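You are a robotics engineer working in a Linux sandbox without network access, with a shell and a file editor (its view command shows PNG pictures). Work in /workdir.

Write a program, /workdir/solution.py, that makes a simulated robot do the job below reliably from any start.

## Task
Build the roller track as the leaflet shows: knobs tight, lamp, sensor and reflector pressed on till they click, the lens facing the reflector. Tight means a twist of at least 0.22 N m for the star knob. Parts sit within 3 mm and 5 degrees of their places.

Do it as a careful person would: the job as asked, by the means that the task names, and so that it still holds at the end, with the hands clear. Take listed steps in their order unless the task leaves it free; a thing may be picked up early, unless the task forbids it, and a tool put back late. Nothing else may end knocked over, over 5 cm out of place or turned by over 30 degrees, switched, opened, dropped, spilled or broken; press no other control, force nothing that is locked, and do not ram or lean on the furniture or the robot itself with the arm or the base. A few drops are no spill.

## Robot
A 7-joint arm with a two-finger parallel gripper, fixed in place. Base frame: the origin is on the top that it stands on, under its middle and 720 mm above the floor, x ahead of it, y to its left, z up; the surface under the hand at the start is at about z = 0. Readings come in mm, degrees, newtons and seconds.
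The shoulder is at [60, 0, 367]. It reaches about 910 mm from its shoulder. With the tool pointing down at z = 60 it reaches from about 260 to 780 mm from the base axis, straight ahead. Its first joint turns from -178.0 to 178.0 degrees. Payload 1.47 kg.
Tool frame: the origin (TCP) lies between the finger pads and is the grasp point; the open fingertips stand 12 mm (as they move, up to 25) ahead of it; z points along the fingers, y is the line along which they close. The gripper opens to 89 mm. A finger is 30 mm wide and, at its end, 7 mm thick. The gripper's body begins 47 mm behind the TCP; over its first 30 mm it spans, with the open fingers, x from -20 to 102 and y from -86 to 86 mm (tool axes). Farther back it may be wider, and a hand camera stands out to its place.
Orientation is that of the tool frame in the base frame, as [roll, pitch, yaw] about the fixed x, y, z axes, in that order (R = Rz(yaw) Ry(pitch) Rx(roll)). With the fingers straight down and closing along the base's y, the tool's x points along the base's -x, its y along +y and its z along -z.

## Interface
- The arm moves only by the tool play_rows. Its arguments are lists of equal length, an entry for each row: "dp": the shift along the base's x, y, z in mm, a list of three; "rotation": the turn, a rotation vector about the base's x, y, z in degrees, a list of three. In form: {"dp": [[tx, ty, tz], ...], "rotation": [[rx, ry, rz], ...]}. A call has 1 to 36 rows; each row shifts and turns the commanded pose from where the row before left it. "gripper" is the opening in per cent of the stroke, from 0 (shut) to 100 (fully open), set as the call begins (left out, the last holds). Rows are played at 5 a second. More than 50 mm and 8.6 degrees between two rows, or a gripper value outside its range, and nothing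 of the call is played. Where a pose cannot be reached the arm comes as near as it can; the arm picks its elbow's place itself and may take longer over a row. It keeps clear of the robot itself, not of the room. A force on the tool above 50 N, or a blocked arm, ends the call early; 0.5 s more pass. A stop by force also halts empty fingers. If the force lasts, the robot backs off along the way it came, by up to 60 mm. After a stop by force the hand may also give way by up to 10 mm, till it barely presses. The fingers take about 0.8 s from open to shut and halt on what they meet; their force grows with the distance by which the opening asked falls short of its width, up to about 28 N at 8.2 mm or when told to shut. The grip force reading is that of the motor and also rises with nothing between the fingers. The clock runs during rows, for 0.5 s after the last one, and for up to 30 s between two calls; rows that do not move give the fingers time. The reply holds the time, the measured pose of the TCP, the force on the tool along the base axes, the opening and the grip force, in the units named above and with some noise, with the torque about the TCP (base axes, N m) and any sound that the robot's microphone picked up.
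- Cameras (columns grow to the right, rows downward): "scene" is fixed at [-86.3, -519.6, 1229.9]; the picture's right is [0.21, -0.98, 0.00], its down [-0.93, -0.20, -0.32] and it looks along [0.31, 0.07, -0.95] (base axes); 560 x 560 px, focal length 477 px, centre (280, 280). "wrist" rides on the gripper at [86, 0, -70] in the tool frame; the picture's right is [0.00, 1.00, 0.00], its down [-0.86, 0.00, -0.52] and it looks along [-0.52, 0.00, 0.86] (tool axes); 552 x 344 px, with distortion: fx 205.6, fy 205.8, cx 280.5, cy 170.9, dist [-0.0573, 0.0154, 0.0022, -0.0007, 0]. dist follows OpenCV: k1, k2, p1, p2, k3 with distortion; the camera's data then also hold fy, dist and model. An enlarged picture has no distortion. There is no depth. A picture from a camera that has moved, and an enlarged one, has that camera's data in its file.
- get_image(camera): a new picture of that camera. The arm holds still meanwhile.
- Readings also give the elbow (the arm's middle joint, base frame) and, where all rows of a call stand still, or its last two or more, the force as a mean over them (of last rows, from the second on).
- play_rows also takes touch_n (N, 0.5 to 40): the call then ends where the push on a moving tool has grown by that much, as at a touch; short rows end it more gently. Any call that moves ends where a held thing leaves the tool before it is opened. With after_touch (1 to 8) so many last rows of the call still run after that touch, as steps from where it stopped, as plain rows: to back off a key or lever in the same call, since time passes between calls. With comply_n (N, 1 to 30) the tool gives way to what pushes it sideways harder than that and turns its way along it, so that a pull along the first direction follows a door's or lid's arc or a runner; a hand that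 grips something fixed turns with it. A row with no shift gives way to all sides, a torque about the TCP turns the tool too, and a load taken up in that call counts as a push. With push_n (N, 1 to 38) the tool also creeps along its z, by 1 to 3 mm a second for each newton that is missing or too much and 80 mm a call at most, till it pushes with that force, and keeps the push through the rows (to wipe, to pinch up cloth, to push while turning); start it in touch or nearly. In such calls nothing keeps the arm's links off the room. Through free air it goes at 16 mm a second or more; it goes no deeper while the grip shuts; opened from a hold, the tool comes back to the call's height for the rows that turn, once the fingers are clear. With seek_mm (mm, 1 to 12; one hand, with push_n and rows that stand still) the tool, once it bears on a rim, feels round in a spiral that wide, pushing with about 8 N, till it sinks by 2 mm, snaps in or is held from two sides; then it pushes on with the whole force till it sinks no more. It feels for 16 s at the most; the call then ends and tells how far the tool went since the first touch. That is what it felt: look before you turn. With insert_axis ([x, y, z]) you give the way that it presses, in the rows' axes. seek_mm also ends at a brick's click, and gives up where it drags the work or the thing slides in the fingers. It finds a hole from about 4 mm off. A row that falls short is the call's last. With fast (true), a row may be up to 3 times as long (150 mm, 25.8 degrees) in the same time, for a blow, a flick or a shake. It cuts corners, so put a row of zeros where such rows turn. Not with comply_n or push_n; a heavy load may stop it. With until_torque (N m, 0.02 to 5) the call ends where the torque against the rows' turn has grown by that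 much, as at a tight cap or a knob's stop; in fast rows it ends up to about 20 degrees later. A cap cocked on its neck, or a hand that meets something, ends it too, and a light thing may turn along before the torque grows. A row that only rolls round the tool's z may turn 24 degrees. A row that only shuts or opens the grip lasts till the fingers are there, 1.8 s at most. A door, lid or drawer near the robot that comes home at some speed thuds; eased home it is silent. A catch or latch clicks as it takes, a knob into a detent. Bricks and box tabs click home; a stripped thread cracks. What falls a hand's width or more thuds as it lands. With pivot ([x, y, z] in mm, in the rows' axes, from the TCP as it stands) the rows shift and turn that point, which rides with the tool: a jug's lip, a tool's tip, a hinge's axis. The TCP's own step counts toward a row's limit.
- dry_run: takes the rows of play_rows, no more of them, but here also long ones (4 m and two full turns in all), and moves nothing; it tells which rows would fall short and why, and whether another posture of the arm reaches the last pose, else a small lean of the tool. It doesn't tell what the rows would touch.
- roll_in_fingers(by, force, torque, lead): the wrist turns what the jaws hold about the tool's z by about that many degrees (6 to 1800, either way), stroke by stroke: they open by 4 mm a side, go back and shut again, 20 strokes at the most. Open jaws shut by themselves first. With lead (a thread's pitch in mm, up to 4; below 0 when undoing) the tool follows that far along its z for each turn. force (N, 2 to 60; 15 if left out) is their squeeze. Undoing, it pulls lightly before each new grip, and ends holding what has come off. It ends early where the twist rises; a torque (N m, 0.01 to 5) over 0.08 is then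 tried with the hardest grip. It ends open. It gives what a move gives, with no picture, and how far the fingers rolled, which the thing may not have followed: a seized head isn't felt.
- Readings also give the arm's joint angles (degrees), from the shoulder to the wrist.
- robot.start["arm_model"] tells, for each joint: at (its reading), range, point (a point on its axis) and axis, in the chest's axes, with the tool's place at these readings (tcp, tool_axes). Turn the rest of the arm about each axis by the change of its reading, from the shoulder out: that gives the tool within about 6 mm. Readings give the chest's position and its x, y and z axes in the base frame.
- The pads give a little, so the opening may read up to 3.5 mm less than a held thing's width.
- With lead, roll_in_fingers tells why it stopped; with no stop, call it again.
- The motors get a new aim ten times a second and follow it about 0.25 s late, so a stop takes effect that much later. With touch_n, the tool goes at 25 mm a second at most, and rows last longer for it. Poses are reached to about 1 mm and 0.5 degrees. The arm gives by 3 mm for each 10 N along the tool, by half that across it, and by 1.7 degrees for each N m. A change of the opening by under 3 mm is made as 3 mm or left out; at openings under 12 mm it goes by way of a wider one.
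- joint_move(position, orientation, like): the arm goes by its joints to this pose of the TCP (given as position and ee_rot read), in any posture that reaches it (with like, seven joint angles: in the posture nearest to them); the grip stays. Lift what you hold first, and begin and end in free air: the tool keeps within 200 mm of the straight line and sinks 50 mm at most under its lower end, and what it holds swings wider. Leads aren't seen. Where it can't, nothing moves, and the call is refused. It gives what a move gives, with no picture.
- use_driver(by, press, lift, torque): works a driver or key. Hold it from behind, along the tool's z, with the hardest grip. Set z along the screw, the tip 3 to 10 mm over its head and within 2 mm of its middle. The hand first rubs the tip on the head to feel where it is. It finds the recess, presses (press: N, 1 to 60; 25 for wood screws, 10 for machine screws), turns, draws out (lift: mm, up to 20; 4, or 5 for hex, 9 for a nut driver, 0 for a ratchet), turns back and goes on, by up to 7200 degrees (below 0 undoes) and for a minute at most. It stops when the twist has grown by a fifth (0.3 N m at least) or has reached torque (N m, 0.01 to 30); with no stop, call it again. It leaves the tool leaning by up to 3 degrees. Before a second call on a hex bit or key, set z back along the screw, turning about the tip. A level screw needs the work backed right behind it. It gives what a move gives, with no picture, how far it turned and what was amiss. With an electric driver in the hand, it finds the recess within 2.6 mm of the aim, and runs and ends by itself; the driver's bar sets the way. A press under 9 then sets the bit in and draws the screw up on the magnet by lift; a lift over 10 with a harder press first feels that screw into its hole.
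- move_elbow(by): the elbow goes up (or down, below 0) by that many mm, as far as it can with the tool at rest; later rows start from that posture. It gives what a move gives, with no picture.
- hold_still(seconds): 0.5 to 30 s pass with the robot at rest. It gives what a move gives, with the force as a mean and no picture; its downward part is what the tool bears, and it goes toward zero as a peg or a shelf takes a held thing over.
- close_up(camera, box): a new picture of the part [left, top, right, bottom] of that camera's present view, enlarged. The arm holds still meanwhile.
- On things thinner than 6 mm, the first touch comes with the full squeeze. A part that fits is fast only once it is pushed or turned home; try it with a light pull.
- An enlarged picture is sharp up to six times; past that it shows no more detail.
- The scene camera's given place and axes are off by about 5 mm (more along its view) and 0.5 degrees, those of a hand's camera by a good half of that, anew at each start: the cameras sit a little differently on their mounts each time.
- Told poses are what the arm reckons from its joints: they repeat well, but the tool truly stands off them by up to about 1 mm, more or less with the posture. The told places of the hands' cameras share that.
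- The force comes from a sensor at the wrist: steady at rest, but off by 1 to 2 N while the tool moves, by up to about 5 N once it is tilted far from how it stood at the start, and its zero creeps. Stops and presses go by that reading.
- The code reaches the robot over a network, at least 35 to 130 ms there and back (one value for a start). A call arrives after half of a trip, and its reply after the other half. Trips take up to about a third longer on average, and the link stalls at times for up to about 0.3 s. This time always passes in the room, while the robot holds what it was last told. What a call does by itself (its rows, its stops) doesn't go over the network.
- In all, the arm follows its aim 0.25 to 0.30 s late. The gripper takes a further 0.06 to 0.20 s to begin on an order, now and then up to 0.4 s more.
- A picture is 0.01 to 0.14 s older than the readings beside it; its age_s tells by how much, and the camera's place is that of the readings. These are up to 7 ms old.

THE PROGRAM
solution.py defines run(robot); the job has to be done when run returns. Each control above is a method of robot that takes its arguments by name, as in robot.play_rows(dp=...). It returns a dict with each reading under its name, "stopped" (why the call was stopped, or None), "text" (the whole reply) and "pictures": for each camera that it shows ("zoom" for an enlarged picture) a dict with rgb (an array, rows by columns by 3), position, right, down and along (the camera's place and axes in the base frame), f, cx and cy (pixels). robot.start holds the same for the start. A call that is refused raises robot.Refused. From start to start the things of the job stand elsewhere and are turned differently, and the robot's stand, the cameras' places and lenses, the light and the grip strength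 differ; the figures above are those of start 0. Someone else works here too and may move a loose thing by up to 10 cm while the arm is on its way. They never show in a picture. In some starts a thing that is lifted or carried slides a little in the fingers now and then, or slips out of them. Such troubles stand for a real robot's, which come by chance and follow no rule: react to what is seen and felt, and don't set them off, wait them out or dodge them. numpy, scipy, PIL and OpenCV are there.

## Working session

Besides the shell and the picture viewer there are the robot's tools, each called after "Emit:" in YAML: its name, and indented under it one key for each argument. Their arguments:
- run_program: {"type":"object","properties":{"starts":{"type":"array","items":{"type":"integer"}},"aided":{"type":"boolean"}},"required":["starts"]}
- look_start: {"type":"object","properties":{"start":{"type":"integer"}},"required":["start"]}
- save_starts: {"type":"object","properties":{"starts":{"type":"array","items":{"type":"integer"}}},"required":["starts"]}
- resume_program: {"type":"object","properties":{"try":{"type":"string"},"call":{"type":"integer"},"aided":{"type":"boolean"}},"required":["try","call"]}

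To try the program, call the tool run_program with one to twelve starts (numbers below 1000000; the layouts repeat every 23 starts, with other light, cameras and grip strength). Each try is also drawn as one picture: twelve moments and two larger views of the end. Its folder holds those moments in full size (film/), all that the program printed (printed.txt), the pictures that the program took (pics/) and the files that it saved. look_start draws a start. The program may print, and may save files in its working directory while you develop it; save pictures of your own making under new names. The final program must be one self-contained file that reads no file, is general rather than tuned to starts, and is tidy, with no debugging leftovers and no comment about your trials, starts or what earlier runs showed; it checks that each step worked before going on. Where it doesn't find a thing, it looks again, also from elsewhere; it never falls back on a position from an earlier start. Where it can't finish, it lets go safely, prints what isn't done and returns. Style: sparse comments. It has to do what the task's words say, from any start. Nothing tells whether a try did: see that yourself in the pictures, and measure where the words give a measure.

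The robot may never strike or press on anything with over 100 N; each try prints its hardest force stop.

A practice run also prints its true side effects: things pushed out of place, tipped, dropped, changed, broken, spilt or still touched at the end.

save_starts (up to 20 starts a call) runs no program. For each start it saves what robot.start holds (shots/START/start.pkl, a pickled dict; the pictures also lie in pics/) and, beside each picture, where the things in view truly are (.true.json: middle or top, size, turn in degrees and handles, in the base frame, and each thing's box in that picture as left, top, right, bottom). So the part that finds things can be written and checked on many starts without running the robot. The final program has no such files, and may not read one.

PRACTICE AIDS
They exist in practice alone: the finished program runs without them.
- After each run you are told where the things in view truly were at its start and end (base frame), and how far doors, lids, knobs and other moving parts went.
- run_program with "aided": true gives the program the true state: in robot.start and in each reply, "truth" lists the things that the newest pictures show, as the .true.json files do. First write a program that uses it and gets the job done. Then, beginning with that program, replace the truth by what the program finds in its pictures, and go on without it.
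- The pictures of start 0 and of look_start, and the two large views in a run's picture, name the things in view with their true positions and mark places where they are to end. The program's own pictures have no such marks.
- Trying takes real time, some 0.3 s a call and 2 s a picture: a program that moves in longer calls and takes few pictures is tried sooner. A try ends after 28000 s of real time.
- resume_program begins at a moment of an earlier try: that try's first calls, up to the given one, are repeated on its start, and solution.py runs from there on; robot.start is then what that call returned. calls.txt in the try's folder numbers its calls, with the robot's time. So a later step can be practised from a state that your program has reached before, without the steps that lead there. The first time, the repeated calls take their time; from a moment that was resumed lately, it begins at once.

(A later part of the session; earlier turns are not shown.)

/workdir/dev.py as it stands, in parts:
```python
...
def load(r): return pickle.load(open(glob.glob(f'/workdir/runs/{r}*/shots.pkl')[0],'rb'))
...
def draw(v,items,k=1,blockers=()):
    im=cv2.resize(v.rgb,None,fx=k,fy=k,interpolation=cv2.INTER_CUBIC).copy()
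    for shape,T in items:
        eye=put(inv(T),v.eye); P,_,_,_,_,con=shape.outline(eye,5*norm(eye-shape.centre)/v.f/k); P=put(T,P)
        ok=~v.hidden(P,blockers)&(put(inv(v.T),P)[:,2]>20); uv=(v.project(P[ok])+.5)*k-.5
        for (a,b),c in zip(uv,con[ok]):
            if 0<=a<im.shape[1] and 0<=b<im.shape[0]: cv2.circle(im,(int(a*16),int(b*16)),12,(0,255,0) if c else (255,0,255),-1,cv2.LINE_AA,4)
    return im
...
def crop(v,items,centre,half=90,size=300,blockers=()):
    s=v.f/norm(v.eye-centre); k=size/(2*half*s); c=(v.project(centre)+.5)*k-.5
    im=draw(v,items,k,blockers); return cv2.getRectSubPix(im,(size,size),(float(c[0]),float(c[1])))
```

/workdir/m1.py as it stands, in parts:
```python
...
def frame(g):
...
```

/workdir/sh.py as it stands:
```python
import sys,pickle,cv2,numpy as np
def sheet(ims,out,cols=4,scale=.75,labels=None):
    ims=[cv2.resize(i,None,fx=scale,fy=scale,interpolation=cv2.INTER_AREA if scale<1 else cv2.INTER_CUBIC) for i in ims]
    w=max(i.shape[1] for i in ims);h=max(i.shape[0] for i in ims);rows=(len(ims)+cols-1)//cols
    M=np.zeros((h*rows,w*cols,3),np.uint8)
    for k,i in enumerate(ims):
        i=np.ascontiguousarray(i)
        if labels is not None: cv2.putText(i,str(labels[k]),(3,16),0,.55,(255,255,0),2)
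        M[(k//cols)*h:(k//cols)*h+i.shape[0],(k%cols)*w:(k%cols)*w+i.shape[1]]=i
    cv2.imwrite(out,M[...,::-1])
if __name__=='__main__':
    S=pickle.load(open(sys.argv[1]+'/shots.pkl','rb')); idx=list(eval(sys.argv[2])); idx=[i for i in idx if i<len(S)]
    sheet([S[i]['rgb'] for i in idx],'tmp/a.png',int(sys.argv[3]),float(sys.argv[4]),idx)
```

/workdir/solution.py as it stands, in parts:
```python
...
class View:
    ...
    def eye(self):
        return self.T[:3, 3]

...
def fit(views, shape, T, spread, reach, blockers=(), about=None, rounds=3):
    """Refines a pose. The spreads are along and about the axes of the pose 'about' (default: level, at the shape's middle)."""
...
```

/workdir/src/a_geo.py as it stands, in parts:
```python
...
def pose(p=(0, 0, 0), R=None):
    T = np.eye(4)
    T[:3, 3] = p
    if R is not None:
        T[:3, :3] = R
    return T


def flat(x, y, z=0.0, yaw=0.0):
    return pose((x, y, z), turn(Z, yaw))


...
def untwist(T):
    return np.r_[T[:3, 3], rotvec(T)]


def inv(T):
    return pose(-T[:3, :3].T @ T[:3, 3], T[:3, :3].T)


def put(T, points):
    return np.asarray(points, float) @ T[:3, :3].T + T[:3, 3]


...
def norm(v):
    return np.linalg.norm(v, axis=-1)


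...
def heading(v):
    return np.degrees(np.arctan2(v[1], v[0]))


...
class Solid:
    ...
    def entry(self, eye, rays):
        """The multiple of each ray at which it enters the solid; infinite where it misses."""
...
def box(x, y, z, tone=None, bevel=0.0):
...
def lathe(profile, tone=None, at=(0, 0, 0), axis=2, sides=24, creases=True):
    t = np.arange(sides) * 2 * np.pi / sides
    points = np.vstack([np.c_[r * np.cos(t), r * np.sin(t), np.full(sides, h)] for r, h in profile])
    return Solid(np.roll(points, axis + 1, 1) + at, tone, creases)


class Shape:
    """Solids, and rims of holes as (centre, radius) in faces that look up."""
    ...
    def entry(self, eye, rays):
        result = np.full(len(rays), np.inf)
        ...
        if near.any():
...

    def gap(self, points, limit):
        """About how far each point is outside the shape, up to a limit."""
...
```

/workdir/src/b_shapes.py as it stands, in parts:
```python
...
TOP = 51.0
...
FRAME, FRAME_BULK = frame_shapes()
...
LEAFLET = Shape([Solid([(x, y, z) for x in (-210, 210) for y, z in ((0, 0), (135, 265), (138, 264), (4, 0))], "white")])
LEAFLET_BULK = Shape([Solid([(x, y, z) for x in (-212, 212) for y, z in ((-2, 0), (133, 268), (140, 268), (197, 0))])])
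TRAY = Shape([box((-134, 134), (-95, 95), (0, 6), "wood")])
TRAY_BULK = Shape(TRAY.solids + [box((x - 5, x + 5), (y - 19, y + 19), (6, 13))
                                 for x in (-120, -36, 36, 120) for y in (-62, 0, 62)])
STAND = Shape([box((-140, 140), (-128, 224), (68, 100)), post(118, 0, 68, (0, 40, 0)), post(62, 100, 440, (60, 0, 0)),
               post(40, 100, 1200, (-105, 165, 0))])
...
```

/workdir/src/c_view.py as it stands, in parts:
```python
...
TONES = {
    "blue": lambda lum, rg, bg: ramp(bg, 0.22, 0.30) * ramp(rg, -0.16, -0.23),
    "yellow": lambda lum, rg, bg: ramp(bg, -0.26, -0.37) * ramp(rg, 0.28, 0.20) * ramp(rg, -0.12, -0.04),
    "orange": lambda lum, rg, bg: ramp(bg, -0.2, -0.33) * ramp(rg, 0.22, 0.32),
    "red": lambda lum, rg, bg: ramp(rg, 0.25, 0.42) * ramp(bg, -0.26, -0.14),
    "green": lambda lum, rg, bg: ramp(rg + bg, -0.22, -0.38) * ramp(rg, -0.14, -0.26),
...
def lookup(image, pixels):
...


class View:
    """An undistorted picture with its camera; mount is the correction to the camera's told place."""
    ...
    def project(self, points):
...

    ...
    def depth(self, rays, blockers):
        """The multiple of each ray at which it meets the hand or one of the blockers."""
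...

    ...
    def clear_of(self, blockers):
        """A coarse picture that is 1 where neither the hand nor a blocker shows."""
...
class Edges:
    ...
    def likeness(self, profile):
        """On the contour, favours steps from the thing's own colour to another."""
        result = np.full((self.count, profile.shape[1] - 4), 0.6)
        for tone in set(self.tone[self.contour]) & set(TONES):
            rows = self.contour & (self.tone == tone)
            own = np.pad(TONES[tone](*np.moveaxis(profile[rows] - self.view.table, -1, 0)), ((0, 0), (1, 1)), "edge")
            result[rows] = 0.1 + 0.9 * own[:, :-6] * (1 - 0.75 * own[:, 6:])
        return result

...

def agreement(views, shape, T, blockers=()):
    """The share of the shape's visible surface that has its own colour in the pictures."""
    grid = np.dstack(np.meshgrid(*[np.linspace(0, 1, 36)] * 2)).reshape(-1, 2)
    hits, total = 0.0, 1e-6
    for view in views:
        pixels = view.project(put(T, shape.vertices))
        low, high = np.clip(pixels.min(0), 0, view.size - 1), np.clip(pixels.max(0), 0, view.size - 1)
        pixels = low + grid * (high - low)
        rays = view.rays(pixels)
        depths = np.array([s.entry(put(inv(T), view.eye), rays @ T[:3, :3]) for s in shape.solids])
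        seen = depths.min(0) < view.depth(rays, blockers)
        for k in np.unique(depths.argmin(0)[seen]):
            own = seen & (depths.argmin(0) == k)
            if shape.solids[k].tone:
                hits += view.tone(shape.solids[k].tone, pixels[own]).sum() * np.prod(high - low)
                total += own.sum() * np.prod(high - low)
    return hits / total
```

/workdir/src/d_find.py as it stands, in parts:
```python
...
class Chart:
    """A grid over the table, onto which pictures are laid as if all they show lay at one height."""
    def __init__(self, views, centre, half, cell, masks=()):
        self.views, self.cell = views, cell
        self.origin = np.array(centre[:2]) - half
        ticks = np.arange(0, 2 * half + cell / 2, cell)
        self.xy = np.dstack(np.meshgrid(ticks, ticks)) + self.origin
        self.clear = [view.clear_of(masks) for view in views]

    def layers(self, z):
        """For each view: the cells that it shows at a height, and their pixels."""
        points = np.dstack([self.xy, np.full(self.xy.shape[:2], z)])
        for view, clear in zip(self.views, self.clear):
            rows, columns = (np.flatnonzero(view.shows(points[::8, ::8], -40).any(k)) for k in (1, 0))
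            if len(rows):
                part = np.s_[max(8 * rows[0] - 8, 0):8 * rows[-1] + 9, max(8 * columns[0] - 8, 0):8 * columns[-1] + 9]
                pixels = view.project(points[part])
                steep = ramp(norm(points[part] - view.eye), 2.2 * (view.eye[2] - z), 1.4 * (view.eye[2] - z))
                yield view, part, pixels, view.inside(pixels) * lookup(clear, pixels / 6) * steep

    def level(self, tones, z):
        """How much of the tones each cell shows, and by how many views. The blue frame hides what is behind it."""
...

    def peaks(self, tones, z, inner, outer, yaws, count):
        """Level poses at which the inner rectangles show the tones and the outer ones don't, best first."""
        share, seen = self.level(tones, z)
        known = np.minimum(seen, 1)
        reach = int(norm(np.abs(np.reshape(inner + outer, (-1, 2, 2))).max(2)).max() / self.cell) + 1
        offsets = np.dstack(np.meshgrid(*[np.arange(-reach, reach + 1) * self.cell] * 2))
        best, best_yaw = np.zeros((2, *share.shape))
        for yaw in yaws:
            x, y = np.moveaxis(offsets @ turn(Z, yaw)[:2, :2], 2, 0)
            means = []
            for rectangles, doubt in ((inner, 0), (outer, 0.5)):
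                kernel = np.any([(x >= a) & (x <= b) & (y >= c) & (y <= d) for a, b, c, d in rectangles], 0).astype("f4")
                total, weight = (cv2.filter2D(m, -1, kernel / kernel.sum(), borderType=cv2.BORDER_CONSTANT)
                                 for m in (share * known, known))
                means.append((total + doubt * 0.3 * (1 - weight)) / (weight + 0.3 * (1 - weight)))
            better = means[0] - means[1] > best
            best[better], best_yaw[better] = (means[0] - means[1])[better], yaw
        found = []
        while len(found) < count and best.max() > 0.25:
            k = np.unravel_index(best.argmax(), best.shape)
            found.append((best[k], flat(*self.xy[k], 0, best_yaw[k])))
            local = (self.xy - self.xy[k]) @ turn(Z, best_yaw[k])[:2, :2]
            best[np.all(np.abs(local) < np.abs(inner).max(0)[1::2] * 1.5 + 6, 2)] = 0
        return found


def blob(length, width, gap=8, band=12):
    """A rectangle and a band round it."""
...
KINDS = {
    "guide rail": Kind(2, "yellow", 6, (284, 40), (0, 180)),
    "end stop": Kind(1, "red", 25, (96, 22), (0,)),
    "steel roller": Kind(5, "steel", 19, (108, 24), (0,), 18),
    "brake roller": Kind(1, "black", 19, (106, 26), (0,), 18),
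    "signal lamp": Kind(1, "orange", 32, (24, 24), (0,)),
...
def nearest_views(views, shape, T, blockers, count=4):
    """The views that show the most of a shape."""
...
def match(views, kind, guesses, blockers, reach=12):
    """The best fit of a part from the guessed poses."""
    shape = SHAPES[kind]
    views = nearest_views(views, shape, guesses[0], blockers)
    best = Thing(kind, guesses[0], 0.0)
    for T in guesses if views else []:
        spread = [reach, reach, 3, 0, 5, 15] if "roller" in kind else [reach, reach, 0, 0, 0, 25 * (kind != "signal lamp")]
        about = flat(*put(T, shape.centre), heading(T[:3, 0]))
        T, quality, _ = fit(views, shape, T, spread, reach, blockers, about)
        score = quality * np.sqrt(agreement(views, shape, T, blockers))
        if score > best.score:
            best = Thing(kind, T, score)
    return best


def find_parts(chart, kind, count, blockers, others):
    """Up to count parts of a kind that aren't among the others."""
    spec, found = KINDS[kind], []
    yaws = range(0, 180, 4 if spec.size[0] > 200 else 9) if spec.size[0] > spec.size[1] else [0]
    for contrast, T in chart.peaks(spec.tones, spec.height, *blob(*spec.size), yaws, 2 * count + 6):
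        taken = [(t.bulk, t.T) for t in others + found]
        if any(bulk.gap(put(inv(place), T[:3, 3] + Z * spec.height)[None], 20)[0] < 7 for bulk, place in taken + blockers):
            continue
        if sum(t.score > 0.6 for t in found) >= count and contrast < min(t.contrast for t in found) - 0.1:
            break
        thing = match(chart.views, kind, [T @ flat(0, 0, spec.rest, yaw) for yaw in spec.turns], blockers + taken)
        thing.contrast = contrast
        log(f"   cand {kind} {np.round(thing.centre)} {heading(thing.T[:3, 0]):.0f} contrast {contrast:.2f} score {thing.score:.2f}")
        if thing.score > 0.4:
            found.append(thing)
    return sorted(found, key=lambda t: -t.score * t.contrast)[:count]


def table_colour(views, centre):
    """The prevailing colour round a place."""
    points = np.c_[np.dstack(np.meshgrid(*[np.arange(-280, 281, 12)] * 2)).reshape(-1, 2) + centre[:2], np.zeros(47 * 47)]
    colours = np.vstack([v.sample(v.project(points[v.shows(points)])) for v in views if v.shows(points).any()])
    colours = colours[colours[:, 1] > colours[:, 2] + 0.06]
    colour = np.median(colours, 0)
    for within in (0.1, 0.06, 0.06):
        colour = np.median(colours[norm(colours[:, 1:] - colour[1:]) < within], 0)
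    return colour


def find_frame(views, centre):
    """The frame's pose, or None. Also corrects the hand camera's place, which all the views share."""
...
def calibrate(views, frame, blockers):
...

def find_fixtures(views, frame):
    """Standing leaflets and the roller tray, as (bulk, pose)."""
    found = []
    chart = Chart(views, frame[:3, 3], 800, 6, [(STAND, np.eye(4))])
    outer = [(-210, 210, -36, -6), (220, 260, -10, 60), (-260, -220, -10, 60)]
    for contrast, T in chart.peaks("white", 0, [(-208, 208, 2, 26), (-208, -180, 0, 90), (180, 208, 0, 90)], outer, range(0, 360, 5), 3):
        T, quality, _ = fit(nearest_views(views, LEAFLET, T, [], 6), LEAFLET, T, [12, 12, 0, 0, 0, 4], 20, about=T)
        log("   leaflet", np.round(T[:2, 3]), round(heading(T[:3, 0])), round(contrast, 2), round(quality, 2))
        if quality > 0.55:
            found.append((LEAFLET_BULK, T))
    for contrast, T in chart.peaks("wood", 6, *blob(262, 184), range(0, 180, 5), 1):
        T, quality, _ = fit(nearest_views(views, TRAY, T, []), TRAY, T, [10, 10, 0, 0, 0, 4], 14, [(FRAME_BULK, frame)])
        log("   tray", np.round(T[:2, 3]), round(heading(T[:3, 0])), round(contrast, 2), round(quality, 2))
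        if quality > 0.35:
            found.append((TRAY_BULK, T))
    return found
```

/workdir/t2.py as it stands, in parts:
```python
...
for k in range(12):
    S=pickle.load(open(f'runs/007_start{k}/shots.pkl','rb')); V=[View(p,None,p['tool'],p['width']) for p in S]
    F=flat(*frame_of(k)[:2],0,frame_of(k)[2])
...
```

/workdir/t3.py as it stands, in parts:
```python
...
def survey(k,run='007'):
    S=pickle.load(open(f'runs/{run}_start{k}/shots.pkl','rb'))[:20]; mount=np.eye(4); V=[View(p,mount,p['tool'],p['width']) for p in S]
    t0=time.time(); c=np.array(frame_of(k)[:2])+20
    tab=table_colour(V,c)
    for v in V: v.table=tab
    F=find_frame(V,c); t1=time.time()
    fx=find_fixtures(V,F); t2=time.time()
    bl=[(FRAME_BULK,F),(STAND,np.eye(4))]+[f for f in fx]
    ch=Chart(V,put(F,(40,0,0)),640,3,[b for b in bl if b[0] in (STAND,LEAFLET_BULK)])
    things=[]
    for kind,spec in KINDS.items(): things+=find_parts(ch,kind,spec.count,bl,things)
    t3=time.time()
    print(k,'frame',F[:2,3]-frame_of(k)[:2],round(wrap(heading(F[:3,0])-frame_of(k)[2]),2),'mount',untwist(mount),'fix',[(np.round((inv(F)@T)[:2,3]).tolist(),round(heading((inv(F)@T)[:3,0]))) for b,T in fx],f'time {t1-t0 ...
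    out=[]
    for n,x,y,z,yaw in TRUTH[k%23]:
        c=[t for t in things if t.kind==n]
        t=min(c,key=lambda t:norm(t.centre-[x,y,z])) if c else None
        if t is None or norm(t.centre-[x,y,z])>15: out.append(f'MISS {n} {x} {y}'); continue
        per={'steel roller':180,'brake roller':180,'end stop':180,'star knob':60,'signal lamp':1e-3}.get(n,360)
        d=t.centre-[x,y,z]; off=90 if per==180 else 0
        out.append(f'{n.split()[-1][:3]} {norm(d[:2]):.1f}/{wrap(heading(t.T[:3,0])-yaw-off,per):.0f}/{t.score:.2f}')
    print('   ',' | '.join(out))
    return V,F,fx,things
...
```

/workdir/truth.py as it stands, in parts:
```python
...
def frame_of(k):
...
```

View /workdir/tmp/a.png

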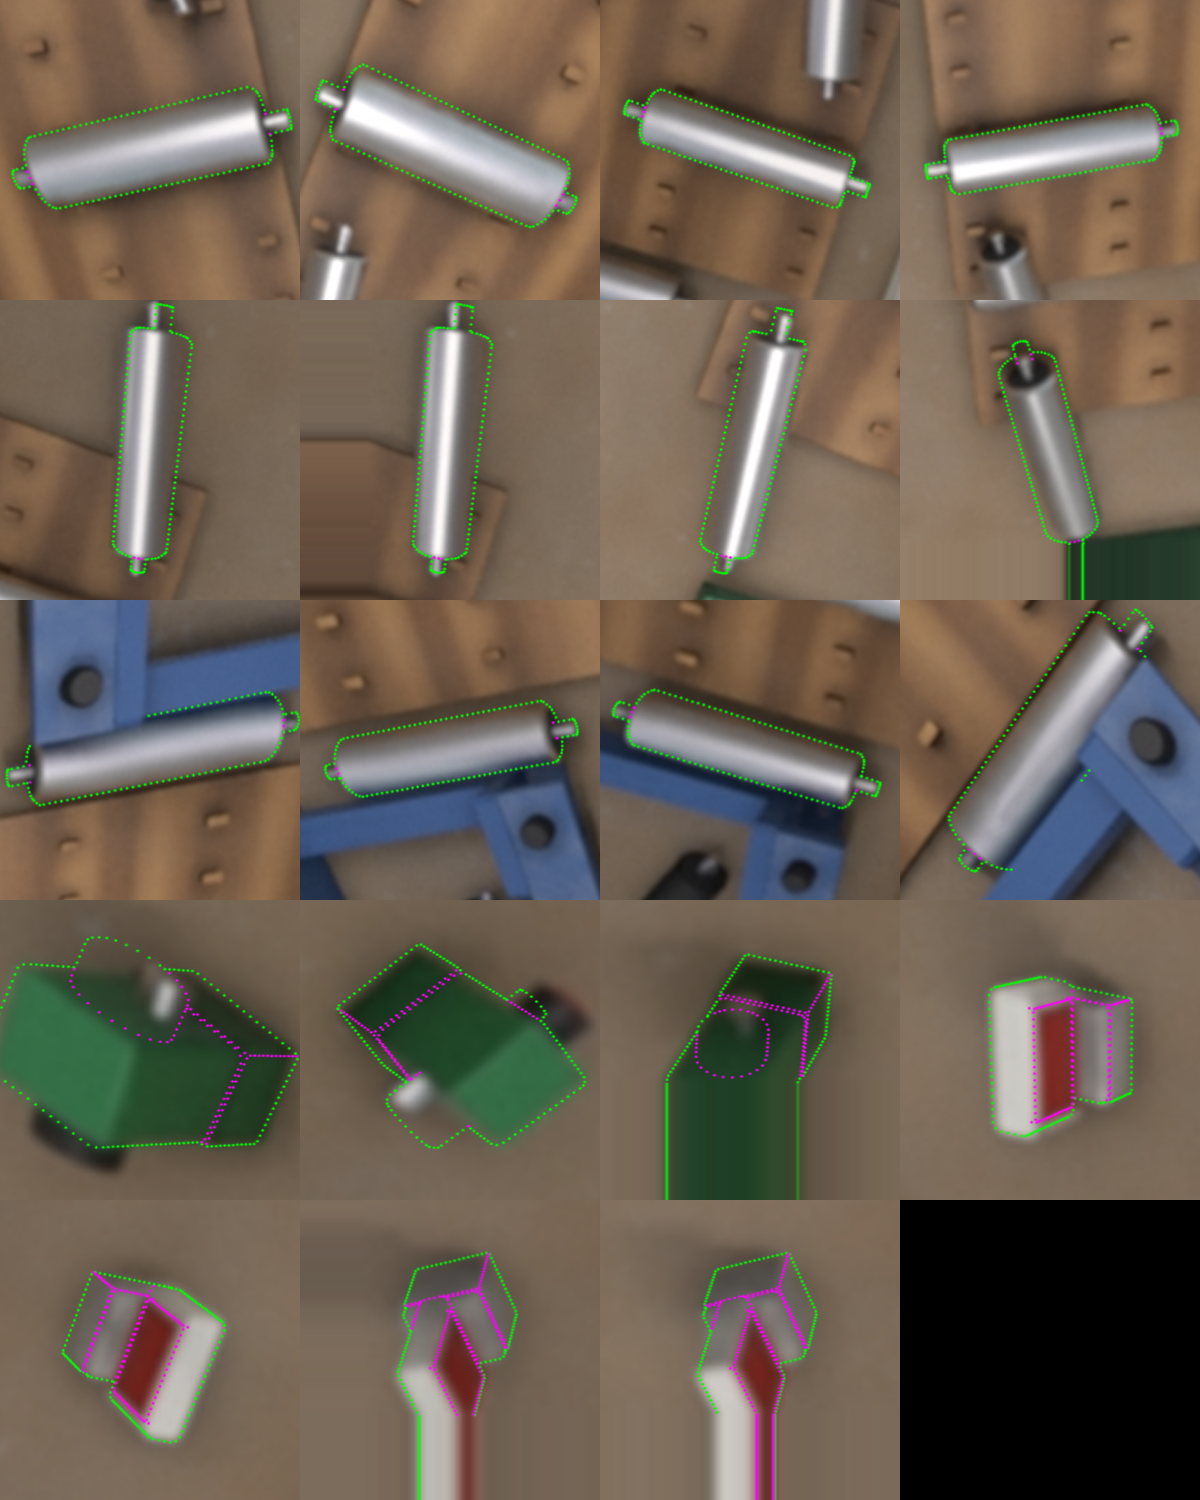

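```bash
cd /workdir && cat > t5.py <<'EOF'
from t3 import *
ims=[]
def sensor(zl,zp,ll=20,rl=8,lp=16,rp=4):
    return Shape([box((-11, 11), (-11, 11), (0, 17), "green"), box((-11, 11), (-11, 11), (17, 50), "green", 1.2),
         lathe([(rl, 11), (rl, ll-1), (rl-1, ll)], "black", (0, 0, zl), 1, creases=False), lathe([(rp, -11), (rp, -lp)], "steel", (0, 0, zp), 1, 16, creases=False)])
for k in (11,5,1,8):
    S=pickle.load(open(f'runs/007_start{k}/shots.pkl','rb'))[:20]; mount=np.eye(4); V=[View(p,mount,p['tool'],p['width']) for p in S]
    c=np.array(frame_of(k)[:2]); tab=table_colour(V,c)
    for v in V: v.table=tab
    F=find_frame(V,c); bl=[(FRAME_BULK,F)]
    t=TRUTH[k][13]; T=flat(t[1],t[2],0,t[4]+180)@pose((0,-2.5,0)); sh=sensor(30,40)
    vs=nearest_views(V,sh,T,bl); T,q,_=fit(vs,sh,T,[3,3,0,0,0,3],4,bl); print(k,q,put(T,sh.centre),t)
    for v in vs: ims.append(crop(v,[(sh,T)],put(T,sh.centre),42,300,bl))
sheet(ims,'tmp/a.png',4,1)
EOF
OMP_NUM_THREADS=1 python3 t5.py | tail -5
```

```text
11 0.5730227083701763 [ 145.99 -354.47   25.  ] ('light sensor', 144.0, -357.0, 25.0, -179.0)
5 0.6687371761308284 [  65.11 -358.4    25.  ] ('light sensor', 63.0, -358.0, 25.0, 84.0)
1 0.683335444635991 [ 159.49 -448.49   25.  ] ('light sensor', 160.0, -450.0, 25.0, -138.0)
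8 0.5784050712649673 [ 196.85 -599.07   25.  ] ('light sensor', 196.0, -603.0, 25.0, 168.0)
```

View /workdir/tmp/a.png

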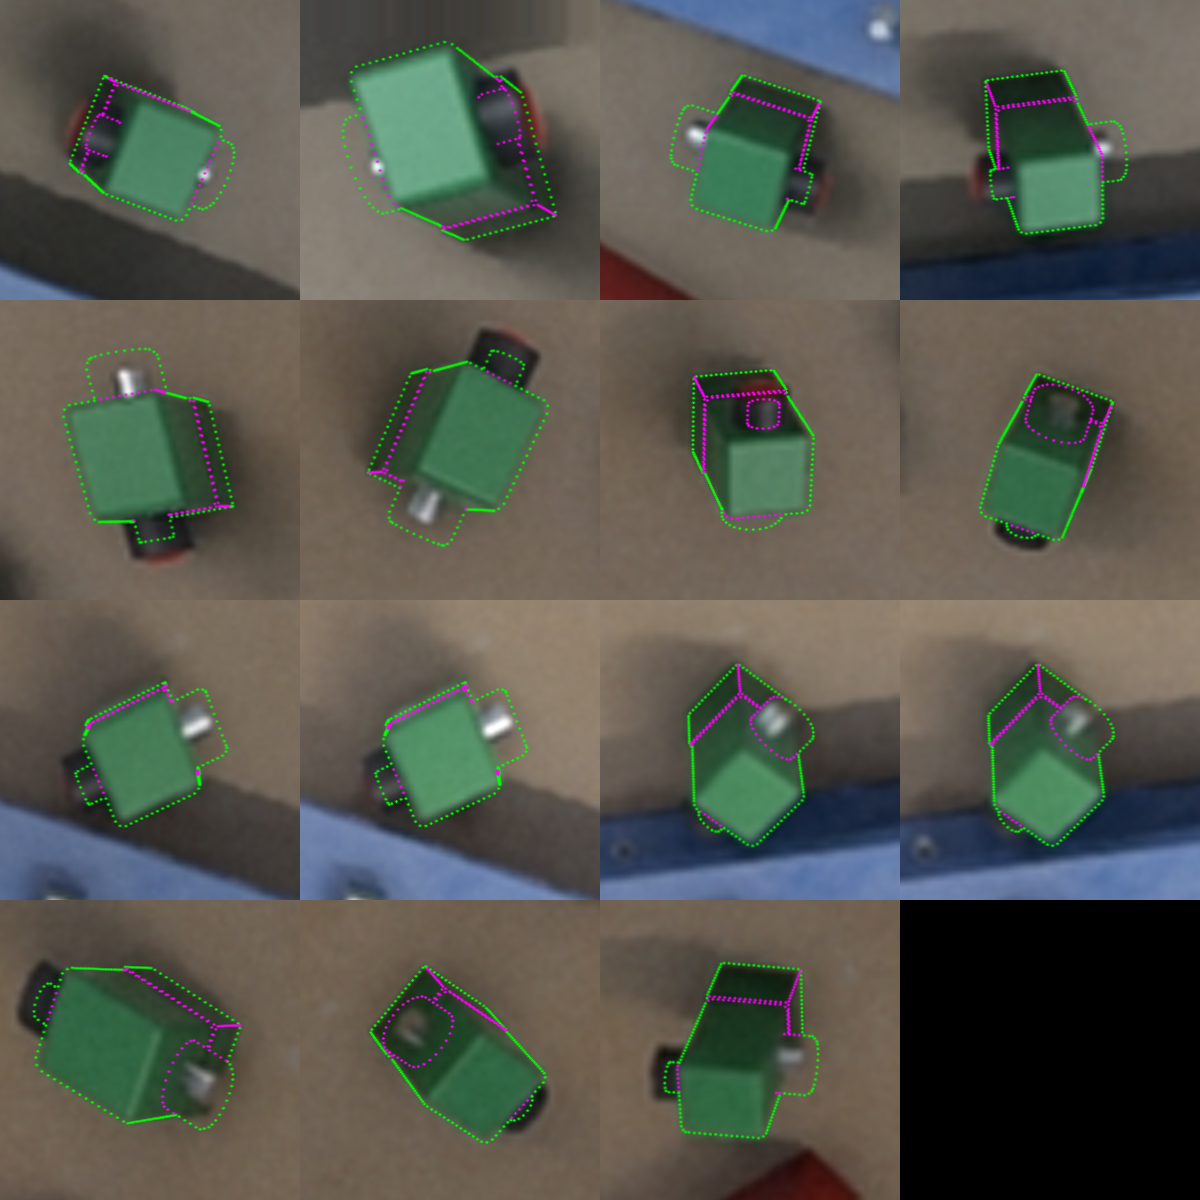

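```bash
cd /workdir && python3 - <<'EOF'
s=open('src/c_view.py').read()
a=s.index('def agreement')
s=s[:a]+'''def agreement(views, shape, T, blockers=()):
    """How far the shape's visible pieces have their own colours in the pictures; small pieces count too."""
    grid = np.dstack(np.meshgrid(*[np.linspace(0, 1, 36)] * 2)).reshape(-1, 2)
    tones = np.array([s.tone for s in shape.solids], object)
    sums = {tone: np.array([0, 1e-6]) for tone in tones if tone}
    for view in views:
        pixels = view.project(put(T, shape.vertices))
        low, high = np.clip(pixels.min(0), 0, view.size - 1), np.clip(pixels.max(0), 0, view.size - 1)
        pixels = low + grid * (high - low)
        rays = view.rays(pixels)
        depths = np.array([s.entry(put(inv(T), view.eye), rays @ T[:3, :3]) for s in shape.solids])
        seen = depths.min(0) < view.depth(rays, blockers)
        for tone in sums:
            own = seen & (tones[depths.argmin(0)] == tone)
            if own.any():
                sums[tone] += np.array([view.tone(tone, pixels[own]).sum(), own.sum()]) * np.prod(high - low)
    hits, area = np.transpose(list(sums.values()))
    return np.average(hits / area, weights=area ** 0.35)
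'''
s=s.replace('''            result[rows] = 0.1 + 0.9''','''            if tone == "steel":  # its rim mirrors the surroundings
                span = int(5 * np.median(self.scale)) + 1
                own = cv2.dilate(own, np.ones((1, span)), anchor=(span - 1, 0))
                result[rows] = 0.1 + 1.9 * own[:, :-6] * (1 - 0.9 * TONES[tone](*np.moveaxis(profile[rows, 4:] - self.view.table, -1, 0)))
                continue
            result[rows] = 0.1 + 0.9''')
open('src/c_view.py','w').write(s)
s=open('src/d_find.py').read()
s=s.replace('''        self.clear = [view.clear_of(masks) for view in views]
''','''        self.clear = [view.clear_of(masks) for view in views]

    def at(self, grid, points):
        return lookup(grid.astype("f4"), (points[..., :2] - self.origin) / self.cell)

    def covered(self, bodies, heights, margin):
        """The cells within a margin of the bodies at any of the heights."""
        result = np.zeros(self.xy.shape[:2], bool)
        for bulk, T in bodies:
            near = norm(self.xy - put(T, bulk.centre)[:2]) < bulk.radius + margin
            for z in heights if near.any() else []:
                result[near] |= bulk.gap(put(inv(T), np.c_[self.xy[near], np.full(near.sum(), z)]), margin + 1) < margin
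        return result
''')
s=s.replace('''    def peaks(self, tones, z, inner, outer, yaws, count):''','''    def peaks(self, tones, z, inner, outer, yaws, count, allowed=True):''')
s=s.replace('''            better = means[0] - means[1] > best
''','''            better = (means[0] - means[1] > best) & allowed
''')
a=s.index('def find_parts'); b=s.index('def table_colour')
s=s[:a]+'''def find_parts(chart, ground, kind, count, blockers):
    """Up to count parts of a kind, clear of the blockers."""
    spec, found = KINDS[kind], []
    yaws = range(0, 180, 4 if spec.size[0] > 200 else 9) if spec.size[0] > spec.size[1] else [0]
    allowed = ground.holds(chart.xy) & ~chart.covered(blockers, [spec.height], 8)
    for contrast, T in chart.peaks(spec.tones, spec.height, *blob(*spec.size), yaws, count + 5, allowed):
        if sum(t.score > 0.75 * contrast for t in found) >= count:
            break
        thing = match(chart.views, kind, [T @ flat(0, 0, spec.rest, yaw) for yaw in spec.turns], blockers)
        log(f"   cand {kind} {np.round(thing.centre)} {heading(thing.T[:3, 0]):.0f} contrast {contrast:.2f} score {thing.score:.2f}")
        thing.score = np.sqrt(thing.score * contrast)
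        if thing.score > 0.5 and all(norm(thing.centre - t.centre) > 20 for t in found):
            found.append(thing)
    return sorted(found, key=lambda t: -t.score)[:count]


class Ground:
    """Where the table is, and what stands on it that the job has no name for."""

    def __init__(self, views, frame):
        self.chart = Chart(views, frame[:3, 3], 850, 5, [(STAND, np.eye(4))])
        self.bare = self.chart.level("table", 0)[0] > 0.5
        wide = cv2.morphologyEx(self.bare.astype("u1"), cv2.MORPH_OPEN, np.ones((5, 5)))
        _, labels, stats, _ = cv2.connectedComponentsWithStats(wide | self.chart.covered([(FRAME_BULK, frame)], [TOP], 30))
        cells = np.argwhere(labels == 1 + stats[1:, 4].argmax())[:, ::-1]
        self.top = cv2.fillConvexPoly(np.zeros_like(wide), cv2.convexHull(cells), 1)
        self.clutter = np.zeros(wide.shape, "f4")

    def holds(self, points):
        return self.chart.at(cv2.erode(self.top, np.ones((5, 5))), points) > 0.5

    def explain(self, bodies):
        """Whatever else hides the table is taken to be the taller, the wider it is."""
        unknown = ~self.bare & ~self.chart.covered(bodies, [2, 15, 30, TOP - 2], 14)
        unknown = cv2.morphologyEx(unknown.astype("u1"), cv2.MORPH_OPEN, np.ones((2, 2)))
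        self.clutter = unknown * (30 + 2 * self.chart.cell * cv2.distanceTransform(unknown, cv2.DIST_L2, 3))


'''+s[b:]
a=s.index('def find_fixtures')
s=s[:a]+'''def find_fixtures(ground, frame):
    """Standing leaflets and the roller tray, as (bulk, pose)."""
    chart, found = ground.chart, []
    inner = [(-208, 208, 2, 26), (-208, -180, 0, 90), (180, 208, 0, 90)]
    outer = [(-210, 210, -36, -6), (220, 260, -10, 60), (-260, -220, -10, 60)]
    inland = cv2.erode(ground.top, np.ones((15, 15))) > 0
    for contrast, T in chart.peaks("white", 0, inner, outer, range(0, 360, 5), 2, inland):
        T, quality, _ = fit(nearest_views(chart.views, LEAFLET, T, [], 6), LEAFLET, T, [12, 12, 0, 0, 0, 4], 20, about=T)
        log("   leaflet", np.round(T[:2, 3]), round(heading(T[:3, 0])), round(contrast, 2), round(quality, 2))
        if contrast > 0.55:
            found.append((LEAFLET_BULK, T))
    for contrast, T in chart.peaks("wood", 6, *blob(262, 184), range(0, 180, 5), 1, inland):
        T, quality, _ = fit(nearest_views(chart.views, TRAY, T, []), TRAY, T, [10, 10, 0, 0, 0, 4], 14, [(FRAME_BULK, frame)])
        log("   tray", np.round(T[:2, 3]), round(heading(T[:3, 0])), round(contrast, 2), round(quality, 2))
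        if quality > 0.35:
            found.append((TRAY_BULK, T))
    return found
'''
s=s.replace('spread = [reach, reach, 3, 0, 5, 15] if','spread = [reach, reach, 4, 0, 10, 15] if')
open('src/d_find.py','w').write(s)
s=open('t3.py').read()
s=s.replace("fx=find_fixtures(V,F);","G=Ground(V,F); fx=find_fixtures(G,F);")
s=s.replace("things+=find_parts(ch,kind,spec.count,bl,things)","things+=find_parts(ch,G,kind,spec.count,bl+[(t.bulk,t.T) for t in things])\n    G.explain(bl+[(t.bulk,t.T) for t in things]); im=np.dstack([np.clip(G.clutter*3,0,255),G.bare*120,G.top*120]).astype('u1'); cv2.imwrite(f'tmp/g{k}.png',im[::-1,:,::-1])")
s=s.replace("off=90 if per==180 else 0","off=90 if per==180 else 180 if n=='reflector' else 0")
open('t3.py','w').write(s)
EOF
export OMP_NUM_THREADS=1; python3 t3.py 'range(0,6)' > tmp/o1.txt & python3 t3.py 'range(6,12)' > tmp/o2.txt; wait; cat tmp/o1.txt tmp/o2.txt; python3 -c "
from sh import *
sheet([cv2.imread(f'tmp/g{k}.png')[...,::-1] for k in range(12)],'tmp/a.png',4,1,range(12))"
```

```text
0 frame [-1.1  -1.16] -0.18 mount [-0.91  0.5  -3.83  0.17  0.   -0.07] fix [([-116.0, 218.0], 1), ([-323.0, 40.0], 90)] time 1.5 2.5 7.6
    rol 0.3/-1/0.82 | rol 2.5/-0/0.70 | rol 0.6/-1/0.74 | rol 0.8/-1/0.71 | rol 1.6/-1/0.66 | rol 0.4/-0/0.88 | rai 0.6/-0/0.79 | rai 1.0/0/0.95 | sto 1.0/0/0.83 | kno 0.7/1/0.82 | kno 0.6/0/0.90 | kno 0.8/0/0.90 | kno 0.4/-1/0.90 | sen 0.8/2/0.61 | ref 10.1/-6/0.60 | lam 1.1/0/0.77
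1 frame [-0.73 -1.98] -0.18 mount [-2.57 -1.    6.12 -0.06  0.23  0.23] fix [([-81.0, 208.0], 0), ([-324.0, 39.0], 90)] time 1.5 2.5 7.8
    rol 0.6/-0/0.82 | rol 0.7/-0/0.83 | rol 1.0/-0/0.83 | rol 1.6/-1/0.73 | rol 0.7/-1/0.63 | rol 1.7/0/0.89 | rai 1.9/-0/0.88 | rai 0.8/0/0.89 | sto 1.0/0/0.81 | kno 1.8/1/0.89 | kno 0.7/-0/0.93 | kno 1.3/0/0.89 | kno 1.4/0/0.89 | sen 2.1/-1/0.74 | ref 1.5/-0/0.74 | lam 0.5/0/0.75
2 frame [-0.49 -2.  ] -0.21 mount [-0.43 -1.84 10.31  0.04 -0.15  0.16] fix [([-76.0, 217.0], 1), ([-323.0, 40.0], 90)] time 1.5 2.8 7.5
    rol 4.8/-1/0.57 | rol 0.6/-1/0.79 | rol 0.3/0/0.79 | rol 1.8/1/0.74 | rol 1.4/-1/0.68 | rol 1.3/-0/0.93 | rai 1.3/-0/0.95 | rai 1.2/-0/0.98 | sto 1.2/-1/0.91 | kno 1.6/0/0.91 | kno 1.4/-0/0.94 | kno 0.6/0/0.91 | kno 0.9/-0/0.93 | sen 4.2/-26/0.57 | ref 1.6/-0/0.85 | lam 0.6/-0/0.80
6 frame [ 0.84 -1.17] -0.05 mount [ 1.12 -1.6   3.9   0.05  0.04  0.39] fix [([-112.0, 208.0], 0), ([-324.0, 39.0], 90)] time 1.5 3.1 8.0
    rol 1.1/-0/0.82 | rol 0.7/-0/0.84 | rol 1.3/-0/0.84 | rol 0.5/-0/0.77 | rol 0.5/0/0.77 | rol 0.6/0/0.92 | rai 0.4/-0/0.93 | rai 1.2/0/0.83 | sto 1.4/0/0.95 | kno 1.5/1/0.83 | kno 0.8/0/0.92 | kno 0.6/1/0.92 | kno 0.3/-1/0.90 | sen 1.2/2/0.70 | ref 2.2/1/0.73 | lam 0.5/-0/0.77
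7 frame [0.18 0.51] -0.1 mount [-0.24 -3.88 -0.22 -0.08 -0.08  0.14] fix [([-90.0, 217.0], 0), ([-324.0, 40.0], 90)] time 1.5 2.5 7.4
    rol 2.4/-0/0.80 | rol 2.3/0/0.79 | rol 2.4/-0/0.78 | rol 2.1/-0/0.80 | rol 2.2/-0/0.69 | rol 2.4/0/0.93 | rai 2.8/0/0.93 | rai 2.4/0/0.97 | sto 1.9/-0/0.90 | kno 1.6/1/0.84 | kno 2.1/1/0.89 | kno 1.8/-0/0.91 | kno 1.8/0/0.92 | sen 1.6/2/0.66 | ref 1.3/-0/0.72 | lam 2.5/-0/0.82
8 frame [-0.67 -0.48] -0.06 mount [ 0.79 -2.7  -0.19 -0.05  0.19 -0.27] fix [([-75.0, 220.0], 1), ([-323.0, 40.0], 90)] time 1.4 2.6 7.5
    rol 1.3/-0/0.81 | rol 0.9/-2/0.70 | rol 1.2/-0/0.79 | rol 0.6/0/0.80 | rol 0.4/-0/0.70 | rol 0.5/0/0.91 | rai 0.4/-0/0.93 | rai 1.6/-0/0.98 | sto 0.7/-0/0.86 | kno 1.2/0/0.89 | kno 0.9/0/0.93 | kno 0.6/1/0.96 | kno 1.0/-0/0.88 | sen 0.5/-1/0.65 | ref 0.5/-0/0.63 | lam 0.6/0/0.79
9 frame [-1.33 -1.19] -0.24 mount [ 2.3   0.25 -2.38 -0.02 -0.3   0.47] fix [([-97.0, 220.0], 0), ([-323.0, 39.0], 90)] time 1.4 2.5 7.6
    rol 0.7/-0/0.81 | rol 0.9/-1/0.79 | rol 3.7/0/0.69 | rol 0.7/0/0.80 | rol 0.7/1/0.72 | rol 0.8/-0/0.87 | rai 0.6/-1/0.93 | rai 2.3/-0/0.94 | sto 2.1/-0/0.85 | kno 2.3/1/0.81 | kno 1.0/-0/0.91 | kno 0.5/0/0.93 | kno 1.2/-0/0.88 | sen 0.7/-4/0.66 | ref 2.2/-0/0.60 | lam 2.4/-0/0.78
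10 frame [-0.61 -0.32] 0.01 mount [-3.38 -0.61  3.35 -0.03 -0.3   0.27] fix [([-77.0, 215.0], 2), ([-323.0, 40.0], 90)] time 1.4 2.8 8.4
    rol 0.8/-1/0.81 | rol 0.8/-1/0.63 | rol 2.4/-1/0.80 | rol 4.3/-0/0.73 | rol 1.1/0/0.73 | rol 1.6/0/0.91 | rai 2.2/-0/0.95 | rai 3.1/-0/0.98 | sto 3.0/0/0.82 | kno 2.2/0/0.91 | kno 0.6/0/0.92 | kno 2.8/-0/0.90 | kno 2.2/1/0.89 | sen 2.4/2/0.69 | ref 2.5/-1/0.79 | lam 0.8/0/0.69
11 frame [ 0.3  -0.98] -0.08 mount [ 0.58 -3.61  1.71  0.    0.18 -0.19] fix [([-131.0, 207.0], 0), ([-324.0, 40.0], 90)] time 1.5 3.4 7.3
    rol 0.4/-0/0.81 | rol 0.5/-0/0.78 | rol 0.8/0/0.79 | rol 1.5/-1/0.74 | rol 1.7/-1/0.69 | rol 1.2/-2/0.84 | rai 1.0/-0/0.90 | rai 1.3/-1/0.96 | sto 1.8/0/0.89 | kno 1.1/0/0.90 | kno 1.7/-1/0.92 | kno 1.6/-0/0.90 | kno 1.4/0/0.91 | sen 2.5/2/0.75 | ref 1.9/1/0.64 | lam 1.3/0/0.79Traceback (most recent call last):
  File "/workdir/t3.py", line 30, in <module>
    for k in eval(sys.argv[1]): survey(k)
                                ~~~~~~^^^
  File "/workdir/t3.py", line 11, in survey
    G=Ground(V,F); fx=find_fixtures(G,F); t2=time.time()
  File "/workdir/src/d_find.py", line 155, in __init__
    self.chart = Chart(views, frame[:3, 3], 850, 5, [(STAND, np.eye(4))])
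                              ~~~~~^^^^^^^
TypeError: 'NoneType' object is not subscriptable
[ WARN:0@0.011] global loadsave.cpp:275 findDecoder imread_('tmp/g3.png'): can't open/read file: check file path/integrity
Traceback (most recent call last):
  File "<string>", line 3, in <module>
    sheet([cv2.imread(f'tmp/g{k}.png')[...,::-1] for k in range(12)],'tmp/a.png',4,1,range(12))
           ~~~~~~~~~~~~~~~~~~~~~~~~~~~^^^^^^^^^^
TypeError: 'NoneType' object is not subscriptable
```

View /workdir/tmp/a.png

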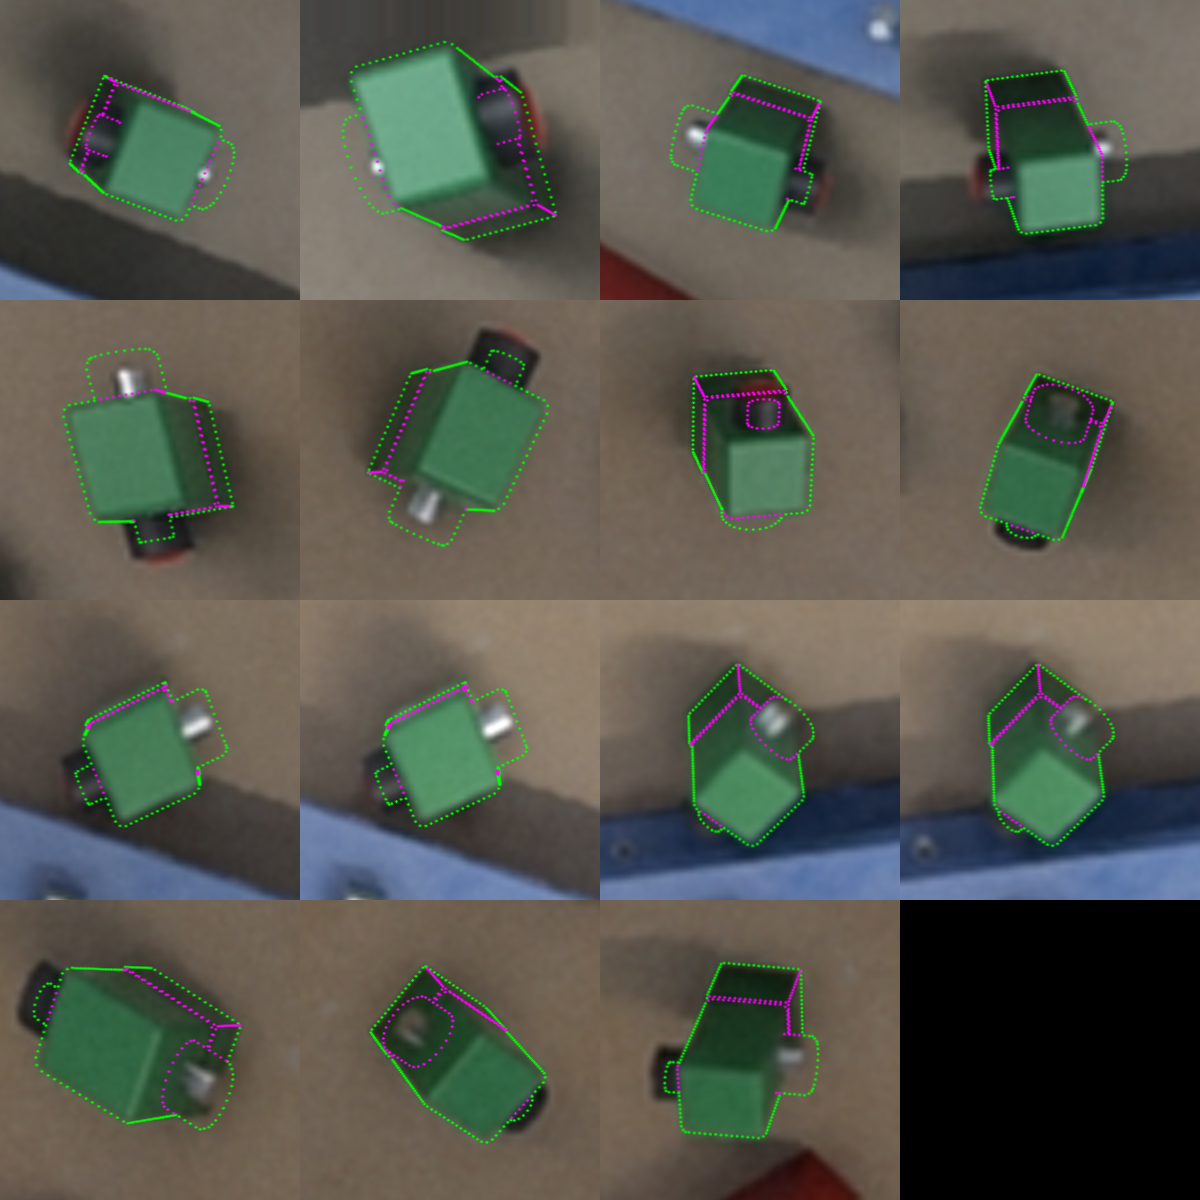

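```bash
cd /workdir && export OMP_NUM_THREADS=1; python3 t3.py '[3]' -v 2>&1 | head -3; cat > t6.py <<'EOF'
from t3 import *
k=3
S=pickle.load(open(f'runs/007_start{k}/shots.pkl','rb'))[:20]; mount=np.eye(4); V=[View(p,mount,p['tool'],p['width']) for p in S]
c=np.array(frame_of(k)[:2]); tab=table_colour(V,c); print(tab)
for v in V: v.table=tab
F=flat(*c,0,-90); vs=nearest_views(V,FRAME,F,[],8)
for i in range(3):
    F,q=calibrate(vs,F,[]); print(F[:2,3],heading(F[:3,0]),q,untwist(mount))
sheet([draw(v,[(FRAME,F)],1) for v in vs[:6]],'tmp/a.png',3,1)
EOF
python3 t6.py
```

```text
   calibrate [-1.1  -1.42  0.78 -2.02  5.13 -4.61  0.64  0.47  0.01] 0.33
Traceback (most recent call last):
  File "/workdir/t3.py", line 30, in <module>
[ 4.59  0.15 -0.15]
[ 286.45 -191.26] -89.14135436808589 0.42089145544491136 [-1.58 -5.35 -1.86 -0.65  0.65 -0.38]
[ 286.84 -189.76] -89.37785885475162 0.5228846345138389 [-1.89  3.7  -1.89  0.39  0.77 -0.15]
[ 286.3  -187.99] -89.23914702290348 0.5519324017546421 [-0.54  3.65 -3.27  0.27  0.72 -0.33]
```

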